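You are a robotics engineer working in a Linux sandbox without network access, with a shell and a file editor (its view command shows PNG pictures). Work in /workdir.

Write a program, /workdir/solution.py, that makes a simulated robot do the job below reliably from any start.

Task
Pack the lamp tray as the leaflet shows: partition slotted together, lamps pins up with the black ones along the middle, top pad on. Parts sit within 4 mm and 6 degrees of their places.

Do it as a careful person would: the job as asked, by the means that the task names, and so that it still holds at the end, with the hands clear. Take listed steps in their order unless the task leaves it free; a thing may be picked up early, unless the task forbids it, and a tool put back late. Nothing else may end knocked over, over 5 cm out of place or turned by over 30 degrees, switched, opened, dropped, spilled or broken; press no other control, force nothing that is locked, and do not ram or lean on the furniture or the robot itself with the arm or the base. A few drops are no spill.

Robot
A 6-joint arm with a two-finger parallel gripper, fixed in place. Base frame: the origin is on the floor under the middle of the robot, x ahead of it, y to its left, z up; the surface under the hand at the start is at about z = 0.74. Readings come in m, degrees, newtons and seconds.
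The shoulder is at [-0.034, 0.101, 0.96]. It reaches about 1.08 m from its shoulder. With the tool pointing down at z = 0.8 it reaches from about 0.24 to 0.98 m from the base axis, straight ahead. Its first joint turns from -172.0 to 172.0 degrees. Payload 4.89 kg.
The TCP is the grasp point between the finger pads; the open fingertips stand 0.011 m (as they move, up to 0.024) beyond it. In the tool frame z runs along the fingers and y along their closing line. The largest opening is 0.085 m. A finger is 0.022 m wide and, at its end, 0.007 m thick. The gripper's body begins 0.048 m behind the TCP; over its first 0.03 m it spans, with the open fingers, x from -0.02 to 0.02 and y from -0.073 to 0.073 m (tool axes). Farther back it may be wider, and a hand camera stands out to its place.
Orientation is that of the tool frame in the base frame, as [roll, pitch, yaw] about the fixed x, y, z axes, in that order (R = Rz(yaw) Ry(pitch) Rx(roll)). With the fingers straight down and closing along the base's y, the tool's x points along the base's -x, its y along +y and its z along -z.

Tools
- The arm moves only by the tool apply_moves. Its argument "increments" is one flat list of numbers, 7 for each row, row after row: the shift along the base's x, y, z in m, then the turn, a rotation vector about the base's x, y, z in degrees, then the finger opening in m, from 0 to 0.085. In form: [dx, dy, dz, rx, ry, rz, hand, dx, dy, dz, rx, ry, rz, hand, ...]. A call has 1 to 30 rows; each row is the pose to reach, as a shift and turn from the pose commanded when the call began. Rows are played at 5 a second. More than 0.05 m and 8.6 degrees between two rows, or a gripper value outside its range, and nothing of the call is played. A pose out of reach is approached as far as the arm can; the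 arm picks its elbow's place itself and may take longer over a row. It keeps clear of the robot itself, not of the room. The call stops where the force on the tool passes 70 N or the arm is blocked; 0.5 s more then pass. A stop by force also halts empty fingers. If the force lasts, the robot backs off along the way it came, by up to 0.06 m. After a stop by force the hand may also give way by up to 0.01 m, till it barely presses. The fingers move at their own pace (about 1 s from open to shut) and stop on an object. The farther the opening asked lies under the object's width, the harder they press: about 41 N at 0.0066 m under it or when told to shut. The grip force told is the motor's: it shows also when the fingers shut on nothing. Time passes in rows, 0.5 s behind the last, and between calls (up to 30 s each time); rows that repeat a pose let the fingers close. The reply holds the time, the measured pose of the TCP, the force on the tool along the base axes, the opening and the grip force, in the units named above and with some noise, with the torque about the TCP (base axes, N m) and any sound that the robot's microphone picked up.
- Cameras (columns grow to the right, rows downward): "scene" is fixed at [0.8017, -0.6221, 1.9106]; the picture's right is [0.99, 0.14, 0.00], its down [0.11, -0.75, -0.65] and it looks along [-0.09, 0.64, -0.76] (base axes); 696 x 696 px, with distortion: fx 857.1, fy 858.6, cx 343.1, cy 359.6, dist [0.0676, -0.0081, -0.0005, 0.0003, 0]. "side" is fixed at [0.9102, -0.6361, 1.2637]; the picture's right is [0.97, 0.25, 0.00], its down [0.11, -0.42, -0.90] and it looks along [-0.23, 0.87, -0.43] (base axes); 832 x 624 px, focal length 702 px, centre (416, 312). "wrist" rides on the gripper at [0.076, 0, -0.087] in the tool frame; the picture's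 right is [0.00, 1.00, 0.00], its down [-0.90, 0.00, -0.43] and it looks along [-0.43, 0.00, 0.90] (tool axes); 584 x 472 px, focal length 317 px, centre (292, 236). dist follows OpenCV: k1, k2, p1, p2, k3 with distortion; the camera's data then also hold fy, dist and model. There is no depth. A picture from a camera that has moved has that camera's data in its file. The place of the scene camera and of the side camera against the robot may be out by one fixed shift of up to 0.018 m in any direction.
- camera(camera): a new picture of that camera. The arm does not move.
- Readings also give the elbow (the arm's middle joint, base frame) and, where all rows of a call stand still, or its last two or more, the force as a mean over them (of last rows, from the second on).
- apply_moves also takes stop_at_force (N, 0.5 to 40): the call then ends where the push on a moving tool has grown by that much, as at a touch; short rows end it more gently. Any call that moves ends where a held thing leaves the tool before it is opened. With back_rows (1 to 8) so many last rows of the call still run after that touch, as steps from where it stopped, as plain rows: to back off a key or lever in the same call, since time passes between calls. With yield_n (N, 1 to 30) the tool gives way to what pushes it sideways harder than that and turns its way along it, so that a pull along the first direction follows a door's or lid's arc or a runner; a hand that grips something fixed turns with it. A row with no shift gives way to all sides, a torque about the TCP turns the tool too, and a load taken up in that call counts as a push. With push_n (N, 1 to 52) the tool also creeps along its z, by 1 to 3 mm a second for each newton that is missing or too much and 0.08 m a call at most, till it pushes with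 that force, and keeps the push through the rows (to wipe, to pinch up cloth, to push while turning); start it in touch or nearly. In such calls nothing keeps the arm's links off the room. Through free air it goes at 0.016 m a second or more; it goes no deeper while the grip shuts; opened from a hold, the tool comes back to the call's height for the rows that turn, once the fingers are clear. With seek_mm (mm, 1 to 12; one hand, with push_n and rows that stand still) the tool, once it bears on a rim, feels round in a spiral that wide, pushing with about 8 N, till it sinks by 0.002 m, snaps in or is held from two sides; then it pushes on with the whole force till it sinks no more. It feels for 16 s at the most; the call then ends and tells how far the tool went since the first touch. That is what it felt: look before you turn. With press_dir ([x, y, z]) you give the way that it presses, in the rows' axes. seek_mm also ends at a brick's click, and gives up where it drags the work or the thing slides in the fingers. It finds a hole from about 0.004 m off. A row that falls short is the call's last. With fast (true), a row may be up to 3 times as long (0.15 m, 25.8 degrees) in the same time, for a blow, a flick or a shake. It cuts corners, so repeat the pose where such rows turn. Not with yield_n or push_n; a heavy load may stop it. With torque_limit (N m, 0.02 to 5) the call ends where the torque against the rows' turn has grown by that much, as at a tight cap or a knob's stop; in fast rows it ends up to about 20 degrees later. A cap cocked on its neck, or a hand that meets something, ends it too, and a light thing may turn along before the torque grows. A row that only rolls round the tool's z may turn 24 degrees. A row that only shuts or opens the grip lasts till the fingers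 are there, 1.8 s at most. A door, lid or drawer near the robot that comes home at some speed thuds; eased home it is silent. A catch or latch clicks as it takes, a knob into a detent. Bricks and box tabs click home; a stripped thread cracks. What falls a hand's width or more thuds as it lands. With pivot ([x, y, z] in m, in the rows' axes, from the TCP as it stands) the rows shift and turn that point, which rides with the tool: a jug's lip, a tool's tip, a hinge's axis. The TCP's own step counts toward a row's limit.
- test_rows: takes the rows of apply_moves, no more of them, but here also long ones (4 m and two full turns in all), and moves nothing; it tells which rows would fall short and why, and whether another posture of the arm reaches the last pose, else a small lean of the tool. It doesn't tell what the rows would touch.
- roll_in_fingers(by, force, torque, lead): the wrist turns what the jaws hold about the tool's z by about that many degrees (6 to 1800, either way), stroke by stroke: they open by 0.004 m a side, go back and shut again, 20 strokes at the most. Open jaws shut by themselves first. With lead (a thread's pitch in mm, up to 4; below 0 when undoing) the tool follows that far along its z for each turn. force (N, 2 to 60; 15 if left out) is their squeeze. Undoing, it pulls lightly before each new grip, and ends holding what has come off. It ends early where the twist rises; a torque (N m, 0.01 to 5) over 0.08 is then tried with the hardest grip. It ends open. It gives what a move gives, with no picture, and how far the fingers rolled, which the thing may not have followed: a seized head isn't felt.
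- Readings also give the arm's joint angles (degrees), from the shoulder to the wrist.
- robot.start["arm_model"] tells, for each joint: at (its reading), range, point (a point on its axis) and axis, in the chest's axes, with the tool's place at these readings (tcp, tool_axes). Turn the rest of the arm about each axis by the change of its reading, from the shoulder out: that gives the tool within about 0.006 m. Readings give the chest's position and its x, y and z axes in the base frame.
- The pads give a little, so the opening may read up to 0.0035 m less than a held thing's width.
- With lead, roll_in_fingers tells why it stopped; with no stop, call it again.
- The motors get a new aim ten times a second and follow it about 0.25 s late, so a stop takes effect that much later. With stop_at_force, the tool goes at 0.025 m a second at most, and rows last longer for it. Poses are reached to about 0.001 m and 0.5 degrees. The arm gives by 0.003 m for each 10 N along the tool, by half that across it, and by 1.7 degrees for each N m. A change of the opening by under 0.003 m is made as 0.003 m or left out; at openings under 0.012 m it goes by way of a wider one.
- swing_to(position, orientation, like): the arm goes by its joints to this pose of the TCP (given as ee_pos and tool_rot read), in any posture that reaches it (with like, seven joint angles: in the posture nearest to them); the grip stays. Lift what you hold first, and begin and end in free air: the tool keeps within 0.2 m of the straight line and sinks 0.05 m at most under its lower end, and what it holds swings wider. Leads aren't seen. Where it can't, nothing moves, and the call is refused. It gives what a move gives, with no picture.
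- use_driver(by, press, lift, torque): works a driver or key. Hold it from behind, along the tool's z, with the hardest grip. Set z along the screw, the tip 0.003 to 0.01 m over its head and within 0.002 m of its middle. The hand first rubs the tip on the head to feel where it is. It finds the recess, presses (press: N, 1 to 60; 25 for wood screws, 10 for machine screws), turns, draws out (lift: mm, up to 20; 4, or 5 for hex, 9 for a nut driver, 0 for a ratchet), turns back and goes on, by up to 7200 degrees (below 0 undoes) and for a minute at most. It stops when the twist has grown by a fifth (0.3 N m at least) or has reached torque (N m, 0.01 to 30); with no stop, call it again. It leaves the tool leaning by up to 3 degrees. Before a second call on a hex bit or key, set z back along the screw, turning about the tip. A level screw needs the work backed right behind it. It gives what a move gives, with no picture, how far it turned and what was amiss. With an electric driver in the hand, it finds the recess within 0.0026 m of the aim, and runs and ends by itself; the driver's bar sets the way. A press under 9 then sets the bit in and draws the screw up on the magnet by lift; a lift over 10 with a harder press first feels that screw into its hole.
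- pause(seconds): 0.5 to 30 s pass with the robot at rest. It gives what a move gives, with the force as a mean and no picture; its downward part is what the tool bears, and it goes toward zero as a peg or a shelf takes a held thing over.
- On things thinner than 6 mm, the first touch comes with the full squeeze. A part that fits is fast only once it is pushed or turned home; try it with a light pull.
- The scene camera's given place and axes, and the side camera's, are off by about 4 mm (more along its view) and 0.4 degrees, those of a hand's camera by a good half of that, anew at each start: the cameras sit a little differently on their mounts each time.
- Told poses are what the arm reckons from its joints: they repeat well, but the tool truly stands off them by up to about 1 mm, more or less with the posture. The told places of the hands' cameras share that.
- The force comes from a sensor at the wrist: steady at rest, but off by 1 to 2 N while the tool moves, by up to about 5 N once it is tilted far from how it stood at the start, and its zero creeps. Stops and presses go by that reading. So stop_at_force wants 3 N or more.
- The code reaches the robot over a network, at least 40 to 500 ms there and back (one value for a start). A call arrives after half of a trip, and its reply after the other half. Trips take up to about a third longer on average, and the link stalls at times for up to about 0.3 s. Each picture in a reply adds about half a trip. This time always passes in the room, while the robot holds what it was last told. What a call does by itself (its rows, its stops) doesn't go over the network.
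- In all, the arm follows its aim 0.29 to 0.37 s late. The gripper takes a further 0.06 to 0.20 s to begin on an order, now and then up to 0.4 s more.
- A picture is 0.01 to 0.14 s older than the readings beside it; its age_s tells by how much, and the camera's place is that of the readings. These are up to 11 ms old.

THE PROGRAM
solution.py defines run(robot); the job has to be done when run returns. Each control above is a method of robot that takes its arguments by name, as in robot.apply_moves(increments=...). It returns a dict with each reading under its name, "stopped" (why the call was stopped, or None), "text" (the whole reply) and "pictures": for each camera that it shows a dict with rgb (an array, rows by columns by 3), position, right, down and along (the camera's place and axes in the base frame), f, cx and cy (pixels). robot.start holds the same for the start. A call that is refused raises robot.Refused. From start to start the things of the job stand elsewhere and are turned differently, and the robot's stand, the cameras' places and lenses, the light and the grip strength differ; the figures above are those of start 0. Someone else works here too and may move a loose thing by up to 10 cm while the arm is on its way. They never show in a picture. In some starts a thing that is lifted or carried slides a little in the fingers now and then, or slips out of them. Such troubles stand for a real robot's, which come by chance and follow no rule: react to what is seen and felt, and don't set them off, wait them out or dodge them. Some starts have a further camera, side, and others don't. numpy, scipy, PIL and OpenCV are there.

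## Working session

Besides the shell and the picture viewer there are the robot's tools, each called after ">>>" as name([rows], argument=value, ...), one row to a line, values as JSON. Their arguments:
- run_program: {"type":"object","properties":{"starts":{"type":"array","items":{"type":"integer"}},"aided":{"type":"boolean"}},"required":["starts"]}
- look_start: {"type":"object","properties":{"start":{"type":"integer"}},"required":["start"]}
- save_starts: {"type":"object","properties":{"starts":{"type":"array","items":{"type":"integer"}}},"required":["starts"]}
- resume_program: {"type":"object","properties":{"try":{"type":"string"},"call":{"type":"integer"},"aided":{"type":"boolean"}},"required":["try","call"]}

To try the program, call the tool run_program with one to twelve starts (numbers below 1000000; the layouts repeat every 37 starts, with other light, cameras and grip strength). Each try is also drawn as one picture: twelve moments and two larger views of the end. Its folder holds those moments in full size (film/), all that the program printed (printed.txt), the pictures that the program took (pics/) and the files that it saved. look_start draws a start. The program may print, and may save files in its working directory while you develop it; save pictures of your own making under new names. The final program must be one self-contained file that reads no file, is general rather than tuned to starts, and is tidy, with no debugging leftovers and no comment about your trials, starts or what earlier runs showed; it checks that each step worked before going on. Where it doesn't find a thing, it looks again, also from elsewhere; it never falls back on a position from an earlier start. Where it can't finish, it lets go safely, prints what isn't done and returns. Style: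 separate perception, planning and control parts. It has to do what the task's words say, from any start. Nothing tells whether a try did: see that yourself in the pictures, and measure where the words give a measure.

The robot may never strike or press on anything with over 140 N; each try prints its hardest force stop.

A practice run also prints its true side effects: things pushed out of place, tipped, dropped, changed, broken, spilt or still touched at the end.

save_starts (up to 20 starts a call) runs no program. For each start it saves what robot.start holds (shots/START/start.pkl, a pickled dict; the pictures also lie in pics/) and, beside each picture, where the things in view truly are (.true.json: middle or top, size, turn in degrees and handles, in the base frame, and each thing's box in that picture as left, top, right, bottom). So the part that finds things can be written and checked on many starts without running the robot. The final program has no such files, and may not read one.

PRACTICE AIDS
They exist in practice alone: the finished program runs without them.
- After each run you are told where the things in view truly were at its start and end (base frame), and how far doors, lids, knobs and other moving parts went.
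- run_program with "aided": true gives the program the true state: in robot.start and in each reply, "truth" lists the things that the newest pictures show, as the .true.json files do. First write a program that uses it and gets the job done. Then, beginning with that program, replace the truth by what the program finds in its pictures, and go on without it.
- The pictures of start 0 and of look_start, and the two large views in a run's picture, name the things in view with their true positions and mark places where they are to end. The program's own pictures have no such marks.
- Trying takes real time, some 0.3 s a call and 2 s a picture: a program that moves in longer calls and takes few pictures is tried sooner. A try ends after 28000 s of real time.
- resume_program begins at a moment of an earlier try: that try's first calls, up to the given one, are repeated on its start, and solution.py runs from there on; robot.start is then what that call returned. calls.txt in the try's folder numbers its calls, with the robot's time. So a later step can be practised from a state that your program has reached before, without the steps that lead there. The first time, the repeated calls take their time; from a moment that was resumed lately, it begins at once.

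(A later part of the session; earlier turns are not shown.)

```bash
cd /workdir && cat src/c_planning.py
```

```text
# ======================================================================================
# Planning
# ======================================================================================

FINGERS_DOWN = np.diag([-1.0, 1.0, -1.0, 1.0])
LIFT, HOVER, DRAG = 0.09, 0.065, 0.035
FINE = 0.005
DESCENT = ((0.0, 0.0), (0.015, 0.0), (0.03, 0.004), (0.06, 0.01))  # height over a grip, room to spare


@dataclass(frozen=True, eq=False)
class Slot:
    """A part's place in the tray's frame, whose y points away from the robot."""

    shape: Shape
    pose: np.ndarray

    def holds(self, pose):
        """Whether a pose in the tray's frame is well within the tolerance, either way round."""
        error = inverse(self.pose) @ pose
        return (np.linalg.norm(error[:2, 3]) < 0.003 and error[2, 3] < 0.002
                and lean_of(error) < 2.0 and abs(wrap(yaw_of(error), 180)) < 3.5)

    def engages(self, pose):
        """Whether a strip at a pose in the tray's frame has entered this slot."""
        error = inverse(self.pose) @ pose
        return (np.all(np.abs(origin(error)) < (0.005, 0.002, 0.017)) and lean_of(error) < 9.0
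                and abs(wrap(yaw_of(error), 180)) < 1.5)


@functools.lru_cache
def packing_order():
    """The leaflet's steps: long strips, short strips, three rows of lamps, pad."""
    floor = TRAY.FLOOR
    slots = [Slot(LONG_STRIP, shift(0, side * PITCH / 2, floor)) for side in (1, -1)]
    slots += [Slot(SHORT_STRIP, upright((x, 0, floor), 90)) for x in (0, -PITCH, PITCH)]
    for y, colour in zip(CELL_ROWS[::-1], ("white", "black", "white")):
        slots += [Slot(LAMPS[colour], shift(x, y, floor)) for x in CELL_COLUMNS]
    return slots + [Slot(PAD, shift(z=floor + Strip.HEIGHT))]


class Bench:
    """Where everything was last seen."""

    def __init__(self, height):
        self.height = height
        self.tray = self.rack = self.leaflet = None
        self.loose, self.packed = [], []

    @property
    def racked(self):
        """The strips that belong in the rack still, with their sideways offsets in it."""
        return RACK_ORDER[:max(0, len(RACK_ORDER) - len(self.packed))]

    def contents(self):
        return [Thing(slot.shape, self.tray.pose @ slot.pose) for slot in self.packed]

    def things(self, but=None):
        everything = [self.tray, self.rack, self.leaflet] + self.contents() + self.loose
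        return [thing for thing in everything if thing is not None and thing is not but]

    def of_shape(self, shape):
        return [thing for thing in self.loose if thing.shape is shape]

    def vacant(self, shape):
        """The empty slots that a part of this kind fits into."""
        return [slot for slot in packing_order()
                if type(slot.shape) is type(shape) and slot not in self.packed]

    def in_place(self, part, slot):
        return part is not None and slot.holds(inverse(self.tray.pose) @ part.pose)

    def move_tray(self, pose):
        """Record a new pose of the tray, the same way round as before."""
        if self.tray is not None and abs(wrap(yaw_of(pose) - yaw_of(self.tray.pose))) > 90:
            pose = pose @ turn(Z * 180)
        self.tray = Thing(TRAY, pose)

    def forget(self, part):
        self.loose = [thing for thing in self.loose if thing is not part]

    def forget_lamps(self, pose, radius):
        self.loose = [thing for thing in self.loose
                      if not isinstance(thing.shape, Lamp) or distance(thing.pose, pose) > radius]

    def taken(self, point):
        """Whether the tray, the rack or the leaflet stands on a point of the bench."""
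        fixtures = [thing for thing in (self.rack, self.leaflet) if thing is not None]
        in_tray = np.all(np.abs(place(inverse(self.tray.pose), point)[:2]) < TRAY.OUTER)
        return in_tray or clearance(np.array([point + 0.004 * Z]), 0.0, fixtures) < 0


def hand_pose(position, heading, tilt=0.0):
    """The tool with its camera looking along a heading and its fingers tilted that way."""
    return upright(position, heading) @ turn(-tilt * Y) @ FINGERS_DOWN


def raised(pose, height):
    return shift(z=height) @ pose


@functools.lru_cache
def gripper_points(opening, spacing):
    return np.vstack([fill(solid, spacing) for solid in gripper_solids(opening)])


def clearance(points, radii, things):
    """The least gap between some balls and the boxes of some things."""
    least = 0.1
    for thing in things:
        local = place(inverse(thing.pose), points)
        for low, high in thing.shape.boxes:
            outside = np.maximum(low - local, local - high)
            gaps = np.linalg.norm(np.maximum(outside, 0), axis=1) + np.minimum(outside.max(1), 0)
            least = min(least, (gaps - radii).min())
    return least


@dataclass
class Posture:
    swing: float
    roll: float
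    stretch: float
    joints: np.ndarray


class Arm:
    """The arm's postures in closed form, with its sizes read from the arm model."""

    ROLL_LIMIT, LEAST_STRETCH, STRETCH_SPARE = 168.0, 0.16, 0.006
    JOINT_RADIUS, COLUMN_RADIUS = 0.06, 0.14
    BODY = np.array([(0.076, 0.0, -0.095, 0.033), (0.045, 0.0, -0.11, 0.025),
                     (0.0, 0.0, -0.11, 0.045), (0.0, 0.0, -0.15, 0.045), (0.0, 0.0, -0.19, 0.045)])

    def __init__(self, start):
        model, chest = start["arm_model"], np.array(start["chest position"])
        self.base, shoulder, _, elbow, wrist, knuckle, _ = chest + model["point"]
        across, forward, down = (np.array(model["axis"][k]) for k in (1, 5, 6))
        tcp = chest + model["tcp"]
        self.hand = (tcp - knuckle) @ down
        centre = tcp - self.hand * down
        self.offset = (centre - self.base) @ across
        self.link = abs((centre - wrist) @ forward)
        self.length = sum(np.linalg.norm(np.cross(end - begin, across))
                          for begin, end in ((shoulder, elbow), (elbow, wrist)))

    def outward(self, position):
        return unit((position - self.base) * (1, 1, 0))

    def stations(self, height):
        """Points that cover the bench within reach, the middle ones first."""
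        return np.array([place(upright((*self.base[:2], height), swing), (radius, 0, 0))
                         for swing in (20, 42, -2, -24, 62) for radius in (0.65, 0.47, 0.3, 0.83, 1.0)])

    def posture(self, tool):
        back, down = -tool[:3, 0], tool[:3, 2]
        centre = origin(tool) - self.hand * down
        radius = max(np.linalg.norm((centre - self.base)[:2]), self.offset)
        swing = bearing(centre - self.base) - np.degrees(np.arcsin(self.offset / radius))
        across = turn(Z * swing)[:3, 1]
        forward = unit(np.cross(down, across))
        knuckle = centre - self.link * forward
        wrist = knuckle - self.offset * across
        roll = np.degrees(np.arctan2(np.cross(forward, back) @ down, forward @ back))
        return Posture(swing, roll, np.linalg.norm(wrist - self.base),
                       np.array([centre, knuckle, wrist]))

    def reaches(self, tool):
        posture = self.posture(tool)
        return (self.LEAST_STRETCH < posture.stretch < self.length - self.STRETCH_SPARE
                and abs(posture.roll) < self.ROLL_LIMIT)

    def drawn_in(self, tool):
        """The pose itself, or the nearest one toward the base that the arm can stretch to."""
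        while self.posture(tool).stretch > self.length - self.STRETCH_SPARE:
            tool = shift(*(-0.002 * self.outward(origin(tool)))) @ tool
        return tool

    def clearance(self, tool, opening, things, floor, cargo=None, spacing=0.02):
        """The least gap of the hand, the wrist and what is carried to things and to the bench."""
        points = gripper_points(opening, spacing)
        if cargo is not None:
            points = np.vstack([points, place(cargo.pose, cargo.shape.hull)])
        radii = np.r_[np.zeros(len(points)), self.BODY[:, 3], [self.JOINT_RADIUS] * 3]
        points = np.vstack([place(tool, np.vstack([points, self.BODY[:, :3]])),
                            self.posture(tool).joints])
        above_bench = (points[:, 2] - 1.5 * radii).min() - floor
        off_column = (np.linalg.norm((points - self.base)[:-2, :2], axis=1) - radii[:-2]).min()
        return min(clearance(points, radii, things), above_bench, off_column - self.COLUMN_RADIUS)

    def _split(self, tool):
        """Position, swing from the vertical, and heading as the last joint's range has it."""
        down = tool[:3, 2]
        swing = unit(np.cross(down, Z)) * np.degrees(np.arccos(np.clip(-down[2], -1, 1)))
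        posture = self.posture(tool)
        about = posture.swing - posture.roll
        heading = about + wrap(bearing(-(turn(-swing) @ tool)[:3, 0]) - about)
        return np.r_[origin(tool), swing, heading]

    def path(self, stops, step=0.04, step_angle=7.5):
        """Rows through some poses, easing in and out, within the arm's reach and range."""
        keys = np.array([self._split(tool) for tool in stops])
        legs = np.diff(keys, axis=0)
        rows = np.maximum(np.linalg.norm(legs[:, :3], axis=1) / step,
                          (np.linalg.norm(legs[:, 3:6], axis=1) + np.abs(legs[:, 6])) / step_angle)
        run = np.r_[0, np.cumsum(rows + 1e-6)]
        pace = np.r_[0.4, np.ones(int(run[-1])), 0.7, 0.3]
        stations = np.cumsum(pace) / pace.sum() * run[-1]
        keys = np.array([np.interp(stations, run, column) for column in keys.T]).T
        return [self.drawn_in(shift(*key[:3]) @ turn(key[3:6]) @ hand_pose((0, 0, 0), key[6]))
                for key in keys]

    def route(self, start, goal, opening, bench, cargo=None):
        """A path that keeps off everything, by a higher and nearer way if need be."""
        things = bench.things()

        def gap(tool):
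            return self.clearance(tool, opening, things, bench.height, cargo)

        wanted = min(0.012, gap(start) - 0.002, gap(goal) - 0.002)
        routes = []
        for rise, retreat in ((0, 0), (0.03, 0), (0.05, 0.06), (0.1, 0.12)):
            detours = [shift(*(rise * Z - retreat * self.outward(origin(end)))) @ end
                       for end in (start, goal)]
            rows = self.path([start, *detours, goal])
            routes.append((min(map(gap, rows)), rows))
            if routes[-1][0] >= wanted:
                break
        return max(routes, key=lambda route: route[0])[1]

    def viewpoint(self, target, heading, span, slant, opening, bench, tilt=0.0):
        """A free pose whose camera sees the target from span away, slant off the fingers' line."""
        sight = span * np.array([-np.sin(np.radians(slant)), 0, np.cos(np.radians(slant))])
        stand_off = shift(*-(origin(NOMINAL_MOUNT) + sight))
        things = bench.things()
        options = itertools.product(range(-180, 180, 15), range(0, 46, 5), (0, 0.03, 0.06, 0.12))
        for veer, lean, rise in sorted(options, key=lambda o: abs(o[0]) / 3 + o[1] + 300 * o[2]):
            tool = raised(hand_pose(target, heading + veer, tilt + lean) @ stand_off, rise)
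            if self.reaches(tool) and self.clearance(tool, opening, things, bench.height) > 0.01:
                return tool
        return self.drawn_in(hand_pose(target + 0.25 * Z, bearing(self.outward(target))))


@dataclass(frozen=True)
class Hold:
    """How a kind of part is handled."""

    height: float  # of the fingertips on the part
    width: float  # of the part between them
    approach: float  # opening to come down with
    release: float  # opening to leave with
    tolerance: float  # of the aim above the slot
    snug: float  # the last stretch into the slot, which may need a push
    slack: float  # how far short it may land, having slid in the fingers
    tries: int  # to lower it before it is put back and taken anew
    headings: tuple
    slides: tuple = (0.0,)
    leans: tuple = (0,)
    shut: float = 0.0  # opening asked for to hold it
    margin: float = 0.0005  # least gap between the hand and other things
    sink: float = 0.0  # how much deeper the fingertips feel for what the part lies on


HOLDS = {
    Strip: Hold(0.015, 0.003, 0.018, 0.014, 0.0004, 0.031, 0.023, 1, (0, 180)),
    FlatStrip: Hold(0.0006, 0.0342, 0.043, 0.043, 0.001, 0.0, 0.0, 1, (0, 180),
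                    (0.0, -0.02, 0.02, -0.04, 0.04, -0.06, 0.06), shut=0.031, margin=-0.0015, sink=0.0025),
    Lamp: Hold(0.0365, 0.0218, 0.034, 0.029, 0.0007, 0.0, 0.026, 1, tuple(range(0, 360, 15))),
    Pad: Hold(0.016, 0.005, 0.03, 0.013, 0.0005, 0.0, 0.005, 3, (90, 270), (0.0, -0.02, 0.02),
              tuple(range(-32, 33, 4))),
}
AIM_OFFSETS = 0.001 * np.array([0 * X, 0 * X, 0 * X, X, -X, Y, -Y])
TILTS = range(-36, 37, 4)
SCOOPS = tuple(itertools.product(range(-24, 25, 12), (0.0, -0.045, 0.045, -0.06, 0.06), range(-42, 43, 6)))


def hold_of(shape):
    return HOLDS[type(shape)]


def fingertip_drop(tilt):
    """How far the lower corner of a tilted fingertip is below its middle."""
    return FINGER_WIDTH / 2 * abs(np.sin(np.radians(tilt)))


def grip_on(shape, heading, tilt, slide=0.0, lean=0.0):
    """The tool's pose in a part's frame, with the fingertips' lower corner at the hold's height."""
    hold = hold_of(shape)
    tip = shift(slide, 0, hold.height + fingertip_drop(tilt))
    hand = hand_pose((0, 0, 0), 0, tilt) @ shift(z=-finger_reach(hold.width))
    if isinstance(shape, Strip):
        return turn(Z * heading) @ turn(X * lean) @ tip @ hand
    return turn(Z * heading) @ tip @ turn(X * lean) @ hand


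def between_fingers(tool):
    """The steepest way up that leaves what is between the fingers untouched."""
    return unit(Z - tool[2, 1] * tool[:3, 1])


def either_way(pose):
    return pose, pose @ turn(Z * 180)


@dataclass
class Transfer:
    """The tool's pose in the part's frame as it takes the part and as it carries it.

    The two differ where only a leaning hand gets at the part, which then swings into line.
    The seat is the part's goal in the tray's frame.
    """

    take: np.ndarray
    grip: np.ndarray
    seat: np.ndarray
    opening: float

    def above(self, part, height):
        """The tool on its way down to a part, with the part between the fingers."""
        way = between_fingers(part.pose @ (self.grip if part.shape is PAD else self.take))
        return shift(*height * way) @ part.pose @ self.take


def workable(arm, tool, headroom):
    return tool[2, 2] < -0.45 and arm.reaches(tool) and arm.reaches(raised(tool, headroom))


def plan_transfer(arm, bench, part, seats, tool, grips=None):
    """The most upright grip that takes a part from its place to one of some seats, or None."""
    shape, hold = part.shape, hold_of(part.shape)
    others, roll_now = bench.things(but=part), arm.posture(tool).roll

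    def cost(transfer):
        pick, put = part.pose @ transfer.take, bench.tray.pose @ transfer.seat @ transfer.grip
        if not (workable(arm, pick, 0.04) and workable(arm, put, HOVER)):
            return np.inf
        stops = [(transfer.above(part, height), transfer.opening, spare) for height, spare in DESCENT]
        gap = 0.003
        for stop, opening, spare in [*stops, (put, hold.release, 0.0)]:
            gap = min(gap, arm.clearance(stop, opening, others, bench.height, spacing=FINE) - spare)
            if gap < hold.margin:
                return np.inf
        first, second = arm.posture(pick).roll, arm.posture(put).roll
        return abs(first - roll_now) + abs(second - first) + abs(second) - 100000 * gap

    def awkwardness(grip):
        tilt, slide, lean = grip
        return np.hypot(tilt, 1.5 * lean) + 400 * abs(slide) + (6 if lean else 0)

    for tilt, slide, lean in sorted(grips or itertools.product(TILTS, hold.slides, hold.leans), key=awkwardness):
        sway = 1.7 * shape.HEIGHT * abs(np.sin(np.radians(lean))) if isinstance(shape, Strip) else 0.0
        transfers = [Transfer(grip_on(shape, heading, tilt, slide, lean), grip_on(shape, heading, tilt, slide),
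                              seat, round(hold.approach + sway, 3))
                     for heading, seat in itertools.product(hold.headings, seats)]
        costs = [cost(transfer) for transfer in transfers]
        if np.isfinite(min(costs)):
            return transfers[int(np.argmin(costs))]
    return None


def plan_righting(arm, bench, strip, home, tool):
    """The next move that brings a fallen strip onto its edge at its home: (part, transfer) or None.

    Where no finger gets under it, it is first taken by its edges and laid across a corner of the tray.
    """
    def scoop(fallen):
        return plan_transfer(arm, bench, fallen, either_way(inverse(bench.tray.pose) @ home), tool, SCOOPS)

    transfer = scoop(strip)
    if transfer is not None:
        return strip, transfer
    frame = FlatStrip.frame(strip.pose)
    flat = Thing(FlatStrip(strip.shape), strip.pose @ frame)
    spots = [upright((x * TRAY.OUTER[0], y * TRAY.OUTER[1], TRAY.HEIGHT), bearing((x, y)) + 90) @ shift(y=0.03)
             for x, y in itertools.product((1, -1), repeat=2)]
    spots.sort(key=lambda spot: distance(bench.tray.pose @ spot, strip.pose))
    for seat in itertools.chain(*map(either_way, spots)):
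        propped = Thing(strip.shape, bench.tray.pose @ seat @ inverse(frame))
        if distance(propped.pose, strip.pose) > 0.01 and scoop(propped):
            transfer = plan_transfer(arm, bench, flat, [seat], tool)
            if transfer is not None:
                return flat, transfer
    return None


def plan_rescue(arm, bench, lamp, places, strays=()):
    """A grip on a lamp in any attitude and one of some places to stand it up at, or None.

    A lamp that was lying is set down still slanting, so that the hand stays off the bench; it
    drops onto its lens when it is let go. One that only the widest tilts get at falls over again,
    but then lies in the open.
    """
    shape, things = lamp.shape, [*bench.things(but=lamp), *strays]
    opening, steepest = hold_of(shape).approach, 52

    def grip_for(heading, tilt, depth):
        return grip_on(shape, heading, tilt, slide=depth * np.sin(np.radians(tilt)))

    def awkwardness(option):
        _, tilt, depth = option
        lean = 180 - lean_of(lamp.pose @ grip_for(*option))
        return max(lean, 0.3 * abs(tilt)) - 2000 * depth + 100 * (abs(tilt) > 90)

    def gap(tool):
        return arm.clearance(tool, opening, things, bench.height, spacing=FINE) if workable(arm, tool, 0.04) else -1.0

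    headings = bearing(-lamp.pose[2, :3]) + np.array(hold_of(shape).headings)
    options = sorted(itertools.product(headings, range(-120, 121, 8), (0.005, 0.0025)), key=awkwardness)
    gaps = {option: gap(lamp.pose @ grip_for(*option)) for option in options}
    for option in sorted(options, key=lambda option: -min(gaps[option], 0.0005)):
        if gaps[option] < -0.003:
            break
        (heading, tilt, _), grip = option, grip_for(*option)
        slant = tilt - np.clip(tilt, -steepest, steepest)
        stance = raised(turn(Y * slant), shape.RADIUS * abs(np.sin(np.radians(slant)))) @ turn(-Z * heading)
        for spot, veer in itertools.product(places, (0, 35, -35, 70, -70, 105, -105, 140, -140)):
            ahead = bearing(arm.outward(origin(spot))) + 180 * (tilt < 0)
            seat = upright(origin(spot), ahead + veer) @ stance
            if gap(seat @ grip) > 0.01:
                return Transfer(grip, grip, inverse(bench.tray.pose) @ seat, opening)
    return None


def plan_making_room(arm, bench, stray, places):
    """The standing lamp that is nearest to a stray one's neck and a move for it, or None."""
    neck = stray.pose @ shift(z=0.045)
    places = [spot for spot in places if distance(spot, neck) > 0.12]
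    lamps = [thing for thing in bench.loose if isinstance(thing.shape, Lamp)]
    for lamp in sorted(lamps, key=lambda lamp: distance(lamp.pose, neck)):
        transfer = distance(lamp.pose, neck) < 0.1 and plan_rescue(arm, bench, lamp, places, [stray])
        if transfer:
            return lamp, transfer
    return None


def fingertips_on(point, heading, tilt):
    """The tool with its fingers shut and their lower corner at the height of a point."""
    return raised(hand_pose(point, heading, tilt), fingertip_drop(tilt)) @ shift(z=-finger_reach(0.0))


def plan_presses(arm, bench, strip, slot):
    """Poses of the shut fingers on both ends of a strip once it is home, the higher end first."""
    seat, uphill = bench.tray.pose @ slot.pose, strip.pose[:3, 0] * strip.pose[2, 0]
    ends = place(seat, [(side * (strip.shape.length / 2 - 0.025), 0, Strip.HEIGHT) for side in (1, -1)])
    presses = []
    for end in sorted(ends, key=lambda end: -end @ uphill):
        tools = (fingertips_on(end, bearing(arm.outward(end)), tilt) for tilt in TILTS if tilt >= 0)
        presses += itertools.islice((tool for tool in tools if workable(arm, tool, HOVER)), 1)
    return presses


def plan_drag(arm, bench, part):
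    """A pose of the shut fingers on a hemmed-in part and a way to drag it into the open, or None."""
    things, hull = bench.things(but=part), place(part.pose, part.shape.hull)
    middle = place(part.pose, Strip.HEIGHT / 2 * Z) + 0.002 * Z

    def room(way):
        gaps = np.array([clearance(hull + share * way, 0.0, things) for share in (0.1, 0.3, 0.6, 1)])
        return np.minimum(gaps, 0.03).sum() - 0.05 * arm.outward(middle) @ way

    def free(tool):
        return (workable(arm, tool, HOVER)
                and arm.clearance(tool, 0.0, things, bench.height, spacing=FINE) > 0.001)

    ways = sorted(ring((0, 0, 0), DRAG, 16), key=room, reverse=True)[:4]
    for way, tilt, veer in itertools.product(ways, range(0, 37, 6), sorted(range(-180, 180, 15), key=abs)):
        tool = fingertips_on(middle, bearing(arm.outward(middle)) + veer, tilt)
        if free(tool) and free(shift(*way) @ tool):
            return tool, way
    return None
```

```bash
cd /workdir && cat src/d_control.py dev/footer.py dev/inject.json dev/build.sh
```

```text
# ======================================================================================
# Control
# ======================================================================================

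class Slipped(Exception):
    """What was carried has left the fingers."""

    def __init__(self, pose):
        super().__init__("a part slipped out of the fingers")
        self.pose = pose


class Hand:
    """Moves the tool and the fingers, and takes the pictures."""

    ROWS_PER_CALL = 20
    GUARD_FORCE = 6.0

    def __init__(self, robot):
        self.robot, self.reading = robot, robot.start
        self.arm = Arm(robot.start)
        self.mount = NOMINAL_MOUNT
        self.opening = FULL_OPENING
        self.cargo, self.stopped = None, False

    @property
    def tool(self):
        pose = shift(*self.reading["ee_pos"])
        pose[:3, :3] = Rotation.from_euler("xyz", self.reading["tool_rot"], degrees=True).as_matrix()
        return pose

    @property
    def width(self):
        return float(np.clip(self.reading["width"], 0, FULL_OPENING))

    def look(self):
        picture = self.robot.camera(camera="wrist")["pictures"]["wrist"]
        tool = told_camera_pose(picture) @ inverse(NOMINAL_MOUNT)
        tool[:3, 3] = self.reading["ee_pos"]
        return View(picture, tool @ self.mount, tool, self.width)

    def overlook(self, camera):
        picture = self.robot.camera(camera=camera)["pictures"][camera]
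        return View(picture, told_camera_pose(picture))

    def wait(self, seconds):
        self.reading = self.robot.pause(seconds=seconds)

    def play(self, path, **guards):
        """Go through poses, one a row; False if the arm was stopped or fell short."""
        for first in range(0, len(path), self.ROWS_PER_CALL):
            tool, stretch = self.tool, path[first:first + self.ROWS_PER_CALL]
            rows = [[*(origin(pose) - origin(tool)), *rotation_between(tool, pose), self.opening]
                    for pose in stretch]
            self.reading = self.robot.apply_moves(increments=np.ravel(rows).tolist(), **guards)
            self.stopped = bool(self.reading["stopped"])
            if self.cargo is not None:
                self._check_cargo([tool, *stretch])
            if self.stopped or not same_pose(self.tool, stretch[-1], 0.008, 1.0):
                return False
        return True

    def _check_cargo(self, trail):
        """A loss shows only when the fingers have closed, about two rows after it happened."""
        hold = hold_of(self.cargo.shape)
        if self.stopped:
            self.wait(0.5)
        if self.width < 0.4 * hold.width + 0.6 * hold.shut:
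            reached = int(np.argmin([distance(pose, self.tool) for pose in trail]))
            pose, self.cargo = trail[max(0, reached - 2)] @ self.cargo.pose, None
            raise Slipped(pose)

    def holds_firmly(self):
        """False if the part has slid so far that the fingers have only its tips."""
        return self.width > hold_of(self.cargo.shape).width - 0.002

    def travel(self, goal, bench, opening=None):
        """Go to a pose above the things on the bench; False if the arm did not get there."""
        self.opening = self.opening if opening is None else opening
        for _ in range(3):
            rows = self.arm.route(self.tool, goal, round(self.width, 2), bench, self.cargo)
            self.play(rows + rows[-1:])
            arrived = distance(self.tool, rows[-1]) < 0.004
            if arrived or self.stopped:
                break
        return arrived

    def slide(self, goal, step=0.015, **guards):
        """Go straight to a pose that is near."""
        return self.play(self.arm.path([self.tool, goal], step, 200 * step), **guards)

    def feel_to(self, goal, step=0.003, force=GUARD_FORCE):
        """Go slowly to a pose, stopping at a touch; returns how far short the tool ended."""
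        self.slide(goal, step, stop_at_force=force)
        return distance(self.tool, goal)

    def settle(self, goal, tolerance=0.0004, via=()):
        """Reach a pose closely: the joints stick, so each try comes in slowly from aside."""
        aside = goal @ nudge([0.002, 0.002, -0.003, 0.4, 0.4, 0.8])
        for _ in range(4):
            self.play(self.arm.path([self.tool, *via, aside], 0.015, 4.0)
                      + self.arm.path([aside, goal], 0.0015, 0.4))
            via = ()
            miss = np.linalg.norm((origin(self.tool) - origin(goal))[:2])
            if miss < tolerance and np.linalg.norm(rotation_between(self.tool, goal)) < 0.5:
                break

    def drag(self, way):
        """Go sideways while pressing down on what is under the fingertips."""
        self.slide(shift(*way) @ self.tool, 0.003, push_n=self.GUARD_FORCE, press_dir=[0, 0, -1])

    def set_fingers(self, opening):
        self.opening = opening
        self.play([self.tool])

    def let_go(self):
        opening, self.cargo = hold_of(self.cargo.shape).release, None
        self.set_fingers(opening)

    def rise(self, height, step=0.015):
        return self.slide(self.arm.drawn_in(raised(self.tool, height)), step)

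    def withdraw(self):
        """Rise out of whatever is around the fingers, slowly at first."""
        way = Z if self.cargo else between_fingers(self.tool)
        self.slide(self.arm.drawn_in(shift(*0.03 * way) @ self.tool), 0.007)
        self.rise(LIFT - 0.03)


# DEV ONLY
import pickle as _pk, time as _tm, copy as _cp, traceback as _tb
_LOG = []
_JOB = [None]
def _fmt(a):
    if isinstance(a, np.ndarray) and a.shape == (4, 4):
        r = Rotation.from_matrix(a[:3, :3]).as_rotvec(degrees=True)
        return "[%.1f %.1f %.1f | %.1f %.1f %.1f]" % (*(a[:3, 3] * 1e3), *r)
    if isinstance(a, (float, np.floating)):
        return "%.4f" % a
    if isinstance(a, Thing): return a.shape.name + _fmt(a.pose)
    if isinstance(a, Fit): return "Fit(%s %.2f %.2fmm)" % (_fmt(a.pose), a.support, a.spread * 1e3)
    if isinstance(a, (list, tuple)): return "(" + " ".join(map(_fmt, a)) + ")"
    return str(a)
_EV = []
def say(*a):
    if str(a[0]).isupper(): _EV.append(" ".join(map(_fmt, a[:2])))
    print("   ", *map(_fmt, a))
import os as _os, json as _js, sys as _sys
_K = int(_os.getcwd().split("start")[-1]) if "start" in _os.getcwd() else 0
_RNG = np.random.default_rng(_K)
_CFG = _js.load(open("/workdir/dev/inject.json")) if _os.path.exists("/workdir/dev/inject.json") else {}
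_CFG = _CFG.get(str(_K // 100), {})
_DONE = set()
def _inject(name, kw):
    """practice only (start numbers from 900000): let the part go in mid-carry"""
    j = _JOB[0]
    if name != "apply_moves" or not _CFG or j is None or j.hand.cargo is None: return False
    f = _sys._getframe(2); names = []
    while f: names.append(f.f_code.co_name); f = f.f_back
    n = len(j.bench.packed)
    if n >= _CFG.get("until", 99): raise KeyboardInterrupt
    slots = _CFG["slots"][_K % len(_CFG["slots"])]
    if _CFG.get("tray"): return False
    if "travel" not in names or not {"take_aim", "take_aim_with_pad"} & set(names) or n in _DONE or n not in slots: return False
    _DONE.add(n)
    rows = np.array(kw["increments"]).reshape(-1, 7)
    r = int(_RNG.uniform(*_CFG["share"]) * len(rows))
    rows[r:, 6] = j.hand.width + 0.006
    rows = rows[:r + 2]
    rows = np.vstack([rows, rows[-1:], rows[-1:]])
    kw["increments"] = rows.ravel().tolist()
    say("INJECT", j.hand.cargo.shape.name, r, origin(j.hand.tool) + rows[min(r + 1, len(rows) - 1), :3])
    return True
def _shifting(method):
    def call(j, *a):
        n = len(j.bench.packed)
        if n in _CFG["slots"][_K % len(_CFG["slots"])] and n not in _DONE:
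            _DONE.add(n)
            d = upright(place(turn(Z * _RNG.uniform(0, 360)), (_RNG.uniform(0.02, 0.1), 0, 0)), _RNG.uniform(-15, 15))
            j.bench.tray.pose = j.bench.tray.pose @ d
            say("SHIFT", n, d)
        return method(j, *a)
    return call
if _CFG.get("tray"):
    if _K % 2: Job.put = _shifting(Job.put)
    else: Job.lower = _shifting(Job.lower)
_run = run
def run(robot):
    count = [0]
    class Spy:
        start = robot.start
        Refused = robot.Refused
        def __getattr__(self, name):
            def call(**kw):
                count[0] += 1
                dropped = _inject(name, kw)
                o = getattr(robot, name)(**kw)
                if dropped:
                    count[0] += 1
                    o = robot.apply_moves(increments=[0, 0, 0, 0, 0, 0, 0.0])
                if name == "camera":
                    j = _JOB[0]; b = j.bench
                    pic = o["pictures"][kw["camera"]]
                    _LOG.append(dict(call=count[0], camera=kw["camera"], meta={k: v for k, v in pic.items() if k != "rgb"},
                        png=cv2.imencode(".png", pic["rgb"])[1], reading={k: v for k, v in j.hand.reading.items() if k not in ("pictures", "text")},
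                        mount=j.hand.mount, cargo=j.hand.cargo and (j.hand.cargo.shape.name, j.hand.cargo.pose),
                        things=b and [(t.shape.name, t.pose) for t in b.things()], packed=b and len(b.packed), truth=o.get("truth")))
                    print("PIC", len(_LOG) - 1, "call", count[0], kw["camera"], "t", j.hand.reading["time"])
                elif o.get("stopped"):
                    print("STOP call", count[0], o["stopped"][:90], o["ee_pos"], o["force"], o["torque"], o["width"])
                elif "sound" in o.get("text", "") or "heard" in o.get("text", ""):
                    print("SOUND call", count[0], o["text"][-200:])
                return o
            return call
    init = Job.__init__
    def spy_init(self, r):
        init(self, r); _JOB[0] = self
    Job.__init__ = spy_init
    t0 = _tm.process_time()
    try:
        _run(Spy())
    except KeyboardInterrupt:
        pass
    except Exception:
        print(_tb.format_exc())
    finally:
        Job.__init__ = init
        _pk.dump(_LOG, open("log.pkl", "wb"))
        print(" " * 3000)
        print("SUMMARY packed", len(_JOB[0].bench.packed), "events", _EV)
        print("cpu", _tm.process_time() - t0, "calls", count[0], "pics", len(_LOG))
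{"9001": {"tray":true,"slots": [[0,3,7,17],[1,4,12,17],[2,9,15]]},
 "9002": {"slots": [[0,2,4],[1,3]], "share":[0.0,0.6], "until":5},
 "9003": {"slots": [[5,8,11,14,16],[6,9,12,15,17],[7,10,13,16]], "share":[0.1,0.85]}}
cd /workdir; cat src/*.py dev/footer.py > ${1:-dev/sol.py}
```

```bash
cd /workdir && cat src/b_perception.py | sed -n 1,330p
```

```text
# ======================================================================================
# Perception
# ======================================================================================

NOMINAL_MOUNT = np.array([[0.0, -0.9026, -0.4305, 0.0757],
                          [1.0, 0.0, 0.0, 0.0],
                          [0.0, -0.4305, 0.9026, -0.0864],
                          [0.0, 0.0, 0.0, 1.0]])
BENCH_COLOUR = np.array([80, 95, 84], np.float32)
ON_BENCH = (0, 1, 5)
ANY_WAY = (0, 1, 2, 3, 4, 5)
FAINT, CLEAR = 0.28, 0.4


def told_camera_pose(picture):
    pose = shift(*picture["position"])
    axes = np.array([picture["right"], picture["down"], picture["along"]]).T
    pose[:3, :3] = Rotation.from_matrix(axes).as_matrix()
    return pose


def nudge(step):
    """Pose for a small step: three shifts in metres, three turns in degrees."""
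    return shift(*step[:3]) @ turn(step[3:])


def tints(rgb):
    """How warm and how green each pixel is, whatever its brightness."""
    red, green, blue = np.moveaxis(np.log(rgb + 4.0), -1, 0)
    return red - blue, 2 * green - red - blue


def soft(value, width):
    return np.clip(value / width, -1, 1)


def sample(image, pixels, interpolation):
    grid = pixels.astype(np.float32).reshape(pixels.shape[0], -1, 2)
    return cv2.remap(image, grid, None, interpolation).reshape(pixels.shape[:-1] + image.shape[2:])


class View:
    """A picture, balanced on the bench's colour, with the pose and lens that it was taken with."""

    def __init__(self, picture, pose, tool=None, opening=None):
        self.pose, self.tool = pose, tool
        self.focal = np.array([picture["f"], picture.get("fy", picture["f"])])
        self.centre = np.array([picture["cx"], picture["cy"]]) - 0.5
        self.distortion = picture.get("dist")
        self.rgb = self._balanced(picture["rgb"].astype(np.float32))
        self.clear = np.ones(self.rgb.shape[:2], np.float32)
        self.clear[:3] = self.clear[-3:] = self.clear[:, :3] = self.clear[:, -3:] = 0
        if tool is not None:
            for solid in gripper_solids(opening):
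                self.blot(self.clear, place(tool, solid), 5)
        self._layers = {}

    @staticmethod
    def _balanced(rgb):
        coarse = cv2.blur(rgb, (5, 5))[::4, ::4]
        warmth, greenness = tints(coarse)
        bench = (greenness > 0.2) & (np.abs(warmth + 0.05) < 0.22) & (coarse[..., 1] > 45)
        if bench.sum() < 300:
            return rgb
        gain = BENCH_COLOUR / np.median(coarse[bench], axis=0)
        return (rgb * gain / gain[1] * np.clip(gain[1], 0.7, 1.4)).astype(np.float32)

    def blot(self, image, solid, margin):
        """Set to zero where a convex piece appears, and some pixels around it."""
        hull = cv2.convexHull(np.round(self.project(solid)).astype(np.int32))
        cv2.fillConvexPoly(image, hull, 0)
        cv2.polylines(image, [hull], True, 0, 2 * margin)

    @property
    def eye(self):
        return self.pose[:3, 3]

    def project(self, points, pose=None):
        pose = self.pose if pose is None else pose
        local = (points - pose[:3, 3]) @ pose[:3, :3]
        flat = np.clip(local[..., :2] / np.maximum(local[..., 2:], 1e-3), -2.5, 2.5)
        if self.distortion is not None:
            k1, k2, p1, p2, k3 = self.distortion
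            x, y = flat[..., 0], flat[..., 1]
            r = np.minimum(x * x + y * y, 1.0)
            gain = 1 + r * (k1 + r * (k2 + r * k3))
            flat = np.stack([x * gain + 2 * p1 * x * y + p2 * (r + 2 * x * x),
                             y * gain + 2 * p2 * x * y + p1 * (r + 2 * y * y)], -1)
        return flat * self.focal + self.centre

    def layer(self, name):
        """Edge images, and colour classes from -1 (surely not) to 1 (surely), 0 where unseen."""
        if not self._layers:
            sharp = cv2.GaussianBlur(self.rgb, (0, 0), 0.6)
            smooth = cv2.GaussianBlur(self.rgb, (0, 0), 0.9)
            warmth, greenness = tints(smooth)
            light = smooth[..., 0] / BENCH_COLOUR[0]
            classes = {
                "bench": np.minimum.reduce([soft(greenness - 0.17, 0.04), soft(light - 0.3, 0.1),
                                            soft(0.24 - np.abs(warmth + 0.05), 0.05)]),
                "card": np.minimum(soft(warmth - 0.3, 0.08), soft(light - 0.4, 0.1)),
                "blue": soft(-0.4 - warmth, 0.1),
                "white": np.minimum.reduce([soft(light - 1.2, 0.15), soft(0.18 - greenness, 0.04),
                                            soft(0.24 - np.abs(warmth - 0.06), 0.05)]),
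                "grey": np.minimum(soft(light - 0.3, 0.1), np.maximum(
                    np.minimum(soft(0.12 - greenness, 0.04), soft(0.33 - np.abs(warmth - 0.2), 0.05)),
                    np.minimum(soft(0.21 - greenness, 0.04), soft(0.19 - np.abs(warmth - 0.27), 0.05)))),
                "paper": np.minimum(soft(light - 1.75, 0.15), soft(0.3 - warmth, 0.05)),
                "black": np.minimum.reduce([soft(0.68 - smooth[..., 1] / BENCH_COLOUR[1], 0.08),
                                            soft(0.22 - greenness, 0.08),
                                            soft(0.5 - np.abs(warmth), 0.08)]),
            }
            warm = sharp[..., 0] - 0.85 * sharp[..., 2]
            classes["glow"] = np.clip(warm / 50, 0, 1.5)
            classes["only blue"] = np.maximum(classes["blue"], 0)
            self._layers = {key: value * self.clear for key, value in classes.items()}
            self._layers.update(warm=warm, colour=sharp, clear=self.clear)
        return self._layers[name]

    def sample(self, name, pixels, interpolation=cv2.INTER_LINEAR):
        return sample(self.layer(name), pixels, interpolation)

    def at(self, name, points):
        return self.sample(name, self.project(points))

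    def share(self, name, points):
        """The part of the points in sight that show a colour class; None if few are in sight."""
        seen = self.at("clear", points) > 0.9
        if seen.mean() < 0.3:
            return None
        return float((self.at(name, points)[seen] > 0).mean())


# ---- coarse search: slide a set of colour probes over the bench -----------------------

def patch(xs, ys, z, spacing=0.008):
    axes = [np.linspace(a, b, max(1, round(abs(b - a) / spacing) + 1)) for a, b in (xs, ys)]
    return np.array([(x, y, z) for x in axes[0] for y in axes[1]])


def border(length, width, z):
    sides = [patch((-length, length), (s * width, s * width), z) for s in (1, -1)]
    return np.vstack(sides + [patch((s * length, s * length), (-width, width), z) for s in (1, -1)])


def disc(radius, z):
    return np.vstack([ring((0, 0, z), radius * share, count)
                      for share, count in ((1.0, 16), (0.65, 10), (0.3, 5))])


def scan(view, probes, bench_z, centre, radius, step, yaws, count, apart, least):
    """Best poses for probes of (colour class, points at one height, weight), best first."""
    extent = max(np.linalg.norm(points[:, :2], axis=1).max() for _, points, _ in probes)
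    rim, half = int(extent / step) + 2, int(radius / step)
    ticks = step * np.arange(-half - rim, half + rim + 1)
    xs, ys = np.meshgrid(centre[0] + ticks, centre[1] + ticks)
    plans = [view.at(name, np.dstack([xs, ys, np.full_like(xs, bench_z + points[0, 2])]))
             for name, points, _ in probes]
    total = sum(abs(weight) for _, _, weight in probes)
    size = cv2.getOptimalDFTSize(len(ticks))
    spectra = [cv2.dft(np.pad(plan, (0, size - len(ticks)))) for plan in plans]
    best = np.full((2 * half + 1, 2 * half + 1), -1.0, np.float32)
    best_yaw = np.zeros_like(best)
    for yaw in yaws:
        product = 0
        for spectrum, (_, points, weight) in zip(spectra, probes):
            cells = np.round(place(turn(Z * yaw), points)[:, :2] / step).astype(int) + rim
            kernel = np.zeros((size, size), np.float32)
            np.add.at(kernel, (cells[:, 1], cells[:, 0]), weight / total / len(points))
            product = product + cv2.mulSpectrums(spectrum, cv2.dft(kernel), 0, conjB=True)
        score = cv2.idft(product, flags=cv2.DFT_SCALE)[:len(best), :len(best)]
        best_yaw[score > best] = yaw
        best = np.maximum(best, score)
    best = 0.95 * best + 0.05 * cv2.GaussianBlur(best, (0, 0), 2)
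    found = []
    while len(found) < count and best.max() > least:
        row, column = np.unravel_index(best.argmax(), best.shape)
        position = xs[row + rim, column + rim], ys[row + rim, column + rim], bench_z
        found.append((upright(position, best_yaw[row, column]), float(best[row, column])))
        cv2.circle(best, (int(column), int(row)), int(apart / step), -1.0, -1)
    return found


def poses(hits):
    return [pose for pose, _ in hits]


def scan_tray(view, bench_z, centre, radius):
    length, width = TRAY.OUTER
    probes = [("card", patch((-0.1, 0.1), (-0.06, 0.06), 0.02, 0.012), 0.5)]
    for z in (0.002, TRAY.HEIGHT):
        probes += [("card", border(length - 0.005, width - 0.004, z), 1.0),
                   ("card", border(length + 0.007, width + 0.007, z), -1.0)]
    return scan(view, probes, bench_z, centre, radius, 0.004, range(0, 180, 4), 3, 0.08, 0.2)


def scan_pad(view, bench_z, centre, radius):
    length, width = PAD.HALF
    top = PAD.THICKNESS
    holes = np.vstack([ring(hole, 0.007, 6) for hole in PAD.holes])
    webs = np.vstack([ring(hole, 0.022, 8) for hole in PAD.holes])
    probes = [("card", holes, -1.0), ("card", webs, 1.0),
              ("card", border(length + 0.007, width + 0.007, top), -0.5)]
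    return scan(view, probes, bench_z, centre, radius, 0.004, range(0, 180, 4), 2, 0.1, 0.3)


def scan_clutter(view, bench_z, centre, radius):
    """Places that look like a mix of card and blue, the size of the strips' rack."""
    probes = [("card", disc(0.06, 0.02), 1.0), ("blue", disc(0.06, 0.02), 1.0),
              ("bench", disc(0.07, 0.01), -0.5), ("bench", ring((0, 0, 0), 0.125, 48), 0.5)]
    return scan(view, probes, bench_z, centre, radius, 0.006, [0], 10, 0.1, -0.1)


def scan_strips(view, strips, foot_z, centre, radius, yaws):
    """Places for a set of (strip, sideways offset) that stand side by side on their edges."""
    tops, flanks, ends, beyond = [], [], [], []
    for strip, y in strips:
        half, top = strip.length / 2, strip.HEIGHT
        tops.append(patch((-half, half), (y, y), top, 0.002))
        for side in (1, -1):
            flanks.append(tops[-1] + side * 0.004 * Y)
            ends.append(patch((side * (half - 0.014), side * (half - 0.002)), (y, y), top, 0.002))
            beyond.append(ends[-1] + side * 0.016 * X)
    probes = [("glow", np.vstack(points), weight)
              for points, weight in ((tops, 1.0), (flanks, -1.0), (ends, 0.3), (beyond, -0.3))]
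    probes += [("only blue", top - 0.01 * Z, 0.1 if strip is SHORT_STRIP else -0.1)
               for top, (strip, _) in zip(tops, strips)]
    return scan(view, probes, foot_z, centre, radius, 0.002, yaws, 3, 0.02, 0.04)


def scan_leaflets(view, bench_z, centre, radius):
    def line(low, high, rise):
        run = rise * LEAFLET.RUN / LEAFLET.RISE
        return patch((low, high), (run, run), rise)

    half = LEAFLET.WIDTH / 2
    probes = [("paper", line(-half, half, -0.012), -1.0),
              ("paper", line(-half, half, LEAFLET.RISE + 0.012), -1.0)]
    for rise in (0.008, 0.09, 0.18, LEAFLET.RISE - 0.008):
        beside = np.vstack([line(s * (half + 0.008), s * (half + 0.03), rise) for s in (1, -1)])
        probes += [("paper", line(0.005 - half, half - 0.005, rise), 0.8), ("paper", beside, -0.3)]
    return scan(view, probes, bench_z, centre, radius, 0.008, range(0, 360, 3), 2, 0.4, 0.45)


def scan_lamps(view, colour, bench_z, centre, radius):
    probes = [(colour, disc(0.019, 0.008), 1.0), (colour, disc(0.007, 0.042), 0.5),
              (colour, ring((0, 0, 0.008), 0.032, 32), -1.0),
              (colour, ring((0, 0, 0.05), 0.03, 32), -0.3),
              ("bench", ring((0, 0, 0.004), 0.034, 32), 0.5)]
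    return scan(view, probes, bench_z, centre, radius, 0.003, [0], 20, 0.04, 0.35)


# ---- fine fit: pull a shape's edges onto those of the picture --------------------------

@dataclass
class Fit:
    pose: np.ndarray
    support: float = 0.0
    spread: float = 1.0

    def good(self, support=0.5, spread=0.0005):
        return self.support >= support and self.spread <= spread


@dataclass
class Matches:
    points: np.ndarray
    targets: np.ndarray
    normals: np.ndarray
    weights: np.ndarray

    def misses(self, pixels):
        return ((pixels - self.targets) * self.normals).sum(1)


def match_edges(view, shape, pose, reach, hiders=()):
    """For each edge sample in sight, the best picture edge within reach pixels across it."""
    samples = shape.outline(place(inverse(pose), view.eye))
    points = place(pose, samples[:, :3])
    seen = np.ones(len(points), bool)
    for other in hiders:
        back = inverse(other.pose)
        seen &= ~other.shape.hides(place(back, view.eye), place(back, points))
    if len(points):
        seen &= view.at("clear", points) > 0.99
    samples, points = samples[seen], points[seen]
    if not len(points):
        return Matches(np.zeros((0, 3)), np.zeros((0, 2)), np.zeros((0, 2)), np.zeros(0))
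    pixels = view.project(points)
    along, outward = (view.project(place(pose, samples[:, :3] + 1e-4 * samples[:, k:k + 3])) - pixels
                      for k in (3, 6))
    along = unit(along)
    normals = along[:, ::-1] * (1, -1)
    normals *= np.where((normals * outward).sum(1) < 0, -1, 1)[:, None]

    steps = np.arange(-reach - 1.0, reach + 1.01, 0.5)
    lines = pixels[:, None] + steps[None, :, None] * normals[:, None]
    signed = shape.channel == "warm"
    profile = np.mean([view.sample("warm" if signed else "colour", lines + k * along[:, None],
                                   cv2.INTER_CUBIC) for k in (-1, 0, 1)], axis=0)
    slope = profile[:, :-2] - profile[:, 2:]
    if not signed:
        slope = np.linalg.norm(slope + 2 * (slope - slope.mean(-1, keepdims=True)), axis=-1) / 2
    steps = steps[1:-1]
    before, here, after = slope[:, :-2], slope[:, 1:-1], slope[:, 2:]
    merit = np.where((here >= before) & (here >= after), here, 0) * (1 - 0.4 * (steps[1:-1] / reach) ** 2)
    rows, peak = np.arange(len(points)), merit.argmax(1)
    before, here, after = before[rows, peak], here[rows, peak], after[rows, peak]
    fraction = np.clip(0.5 * (before - after) / (before - 2 * here + after - 1e-6), -0.5, 0.5)
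    offsets = steps[1:-1][peak] + 0.5 * fraction
    weights = np.clip((here - 2.0) / 8.0, 0, 1) * (merit[rows, peak] > 0)
    return Matches(samples[:, :3], pixels + offsets[:, None] * normals, normals, weights)


def solve(misses, sigmas, start, tolerance):
    """Robust least squares with a Gaussian prior; returns the step and its covariance."""
    def terms(scaled):
        values = misses(scaled * sigmas)
        robust = np.sign(values) * tolerance * np.sqrt(np.log1p((values / tolerance) ** 2))
        return np.r_[robust / 0.5, scaled]

    result = least_squares(terms, start / sigmas, method="lm", max_nfev=25 * len(sigmas), xtol=1e-4)
    return result.x * sigmas, np.linalg.inv(result.jac.T @ result.jac) * np.outer(sigmas, sigmas)


def fit_shape(views, shape, pose, free=ON_BENCH, reaches=(8, 5, 3, 2), hiders=(), sigmas=(0.01, 5.0),
              frame=None):
    """Fit a pose to pictures along the free axes (0-2 shifts, 3-5 turns) of its own or a frame."""
```

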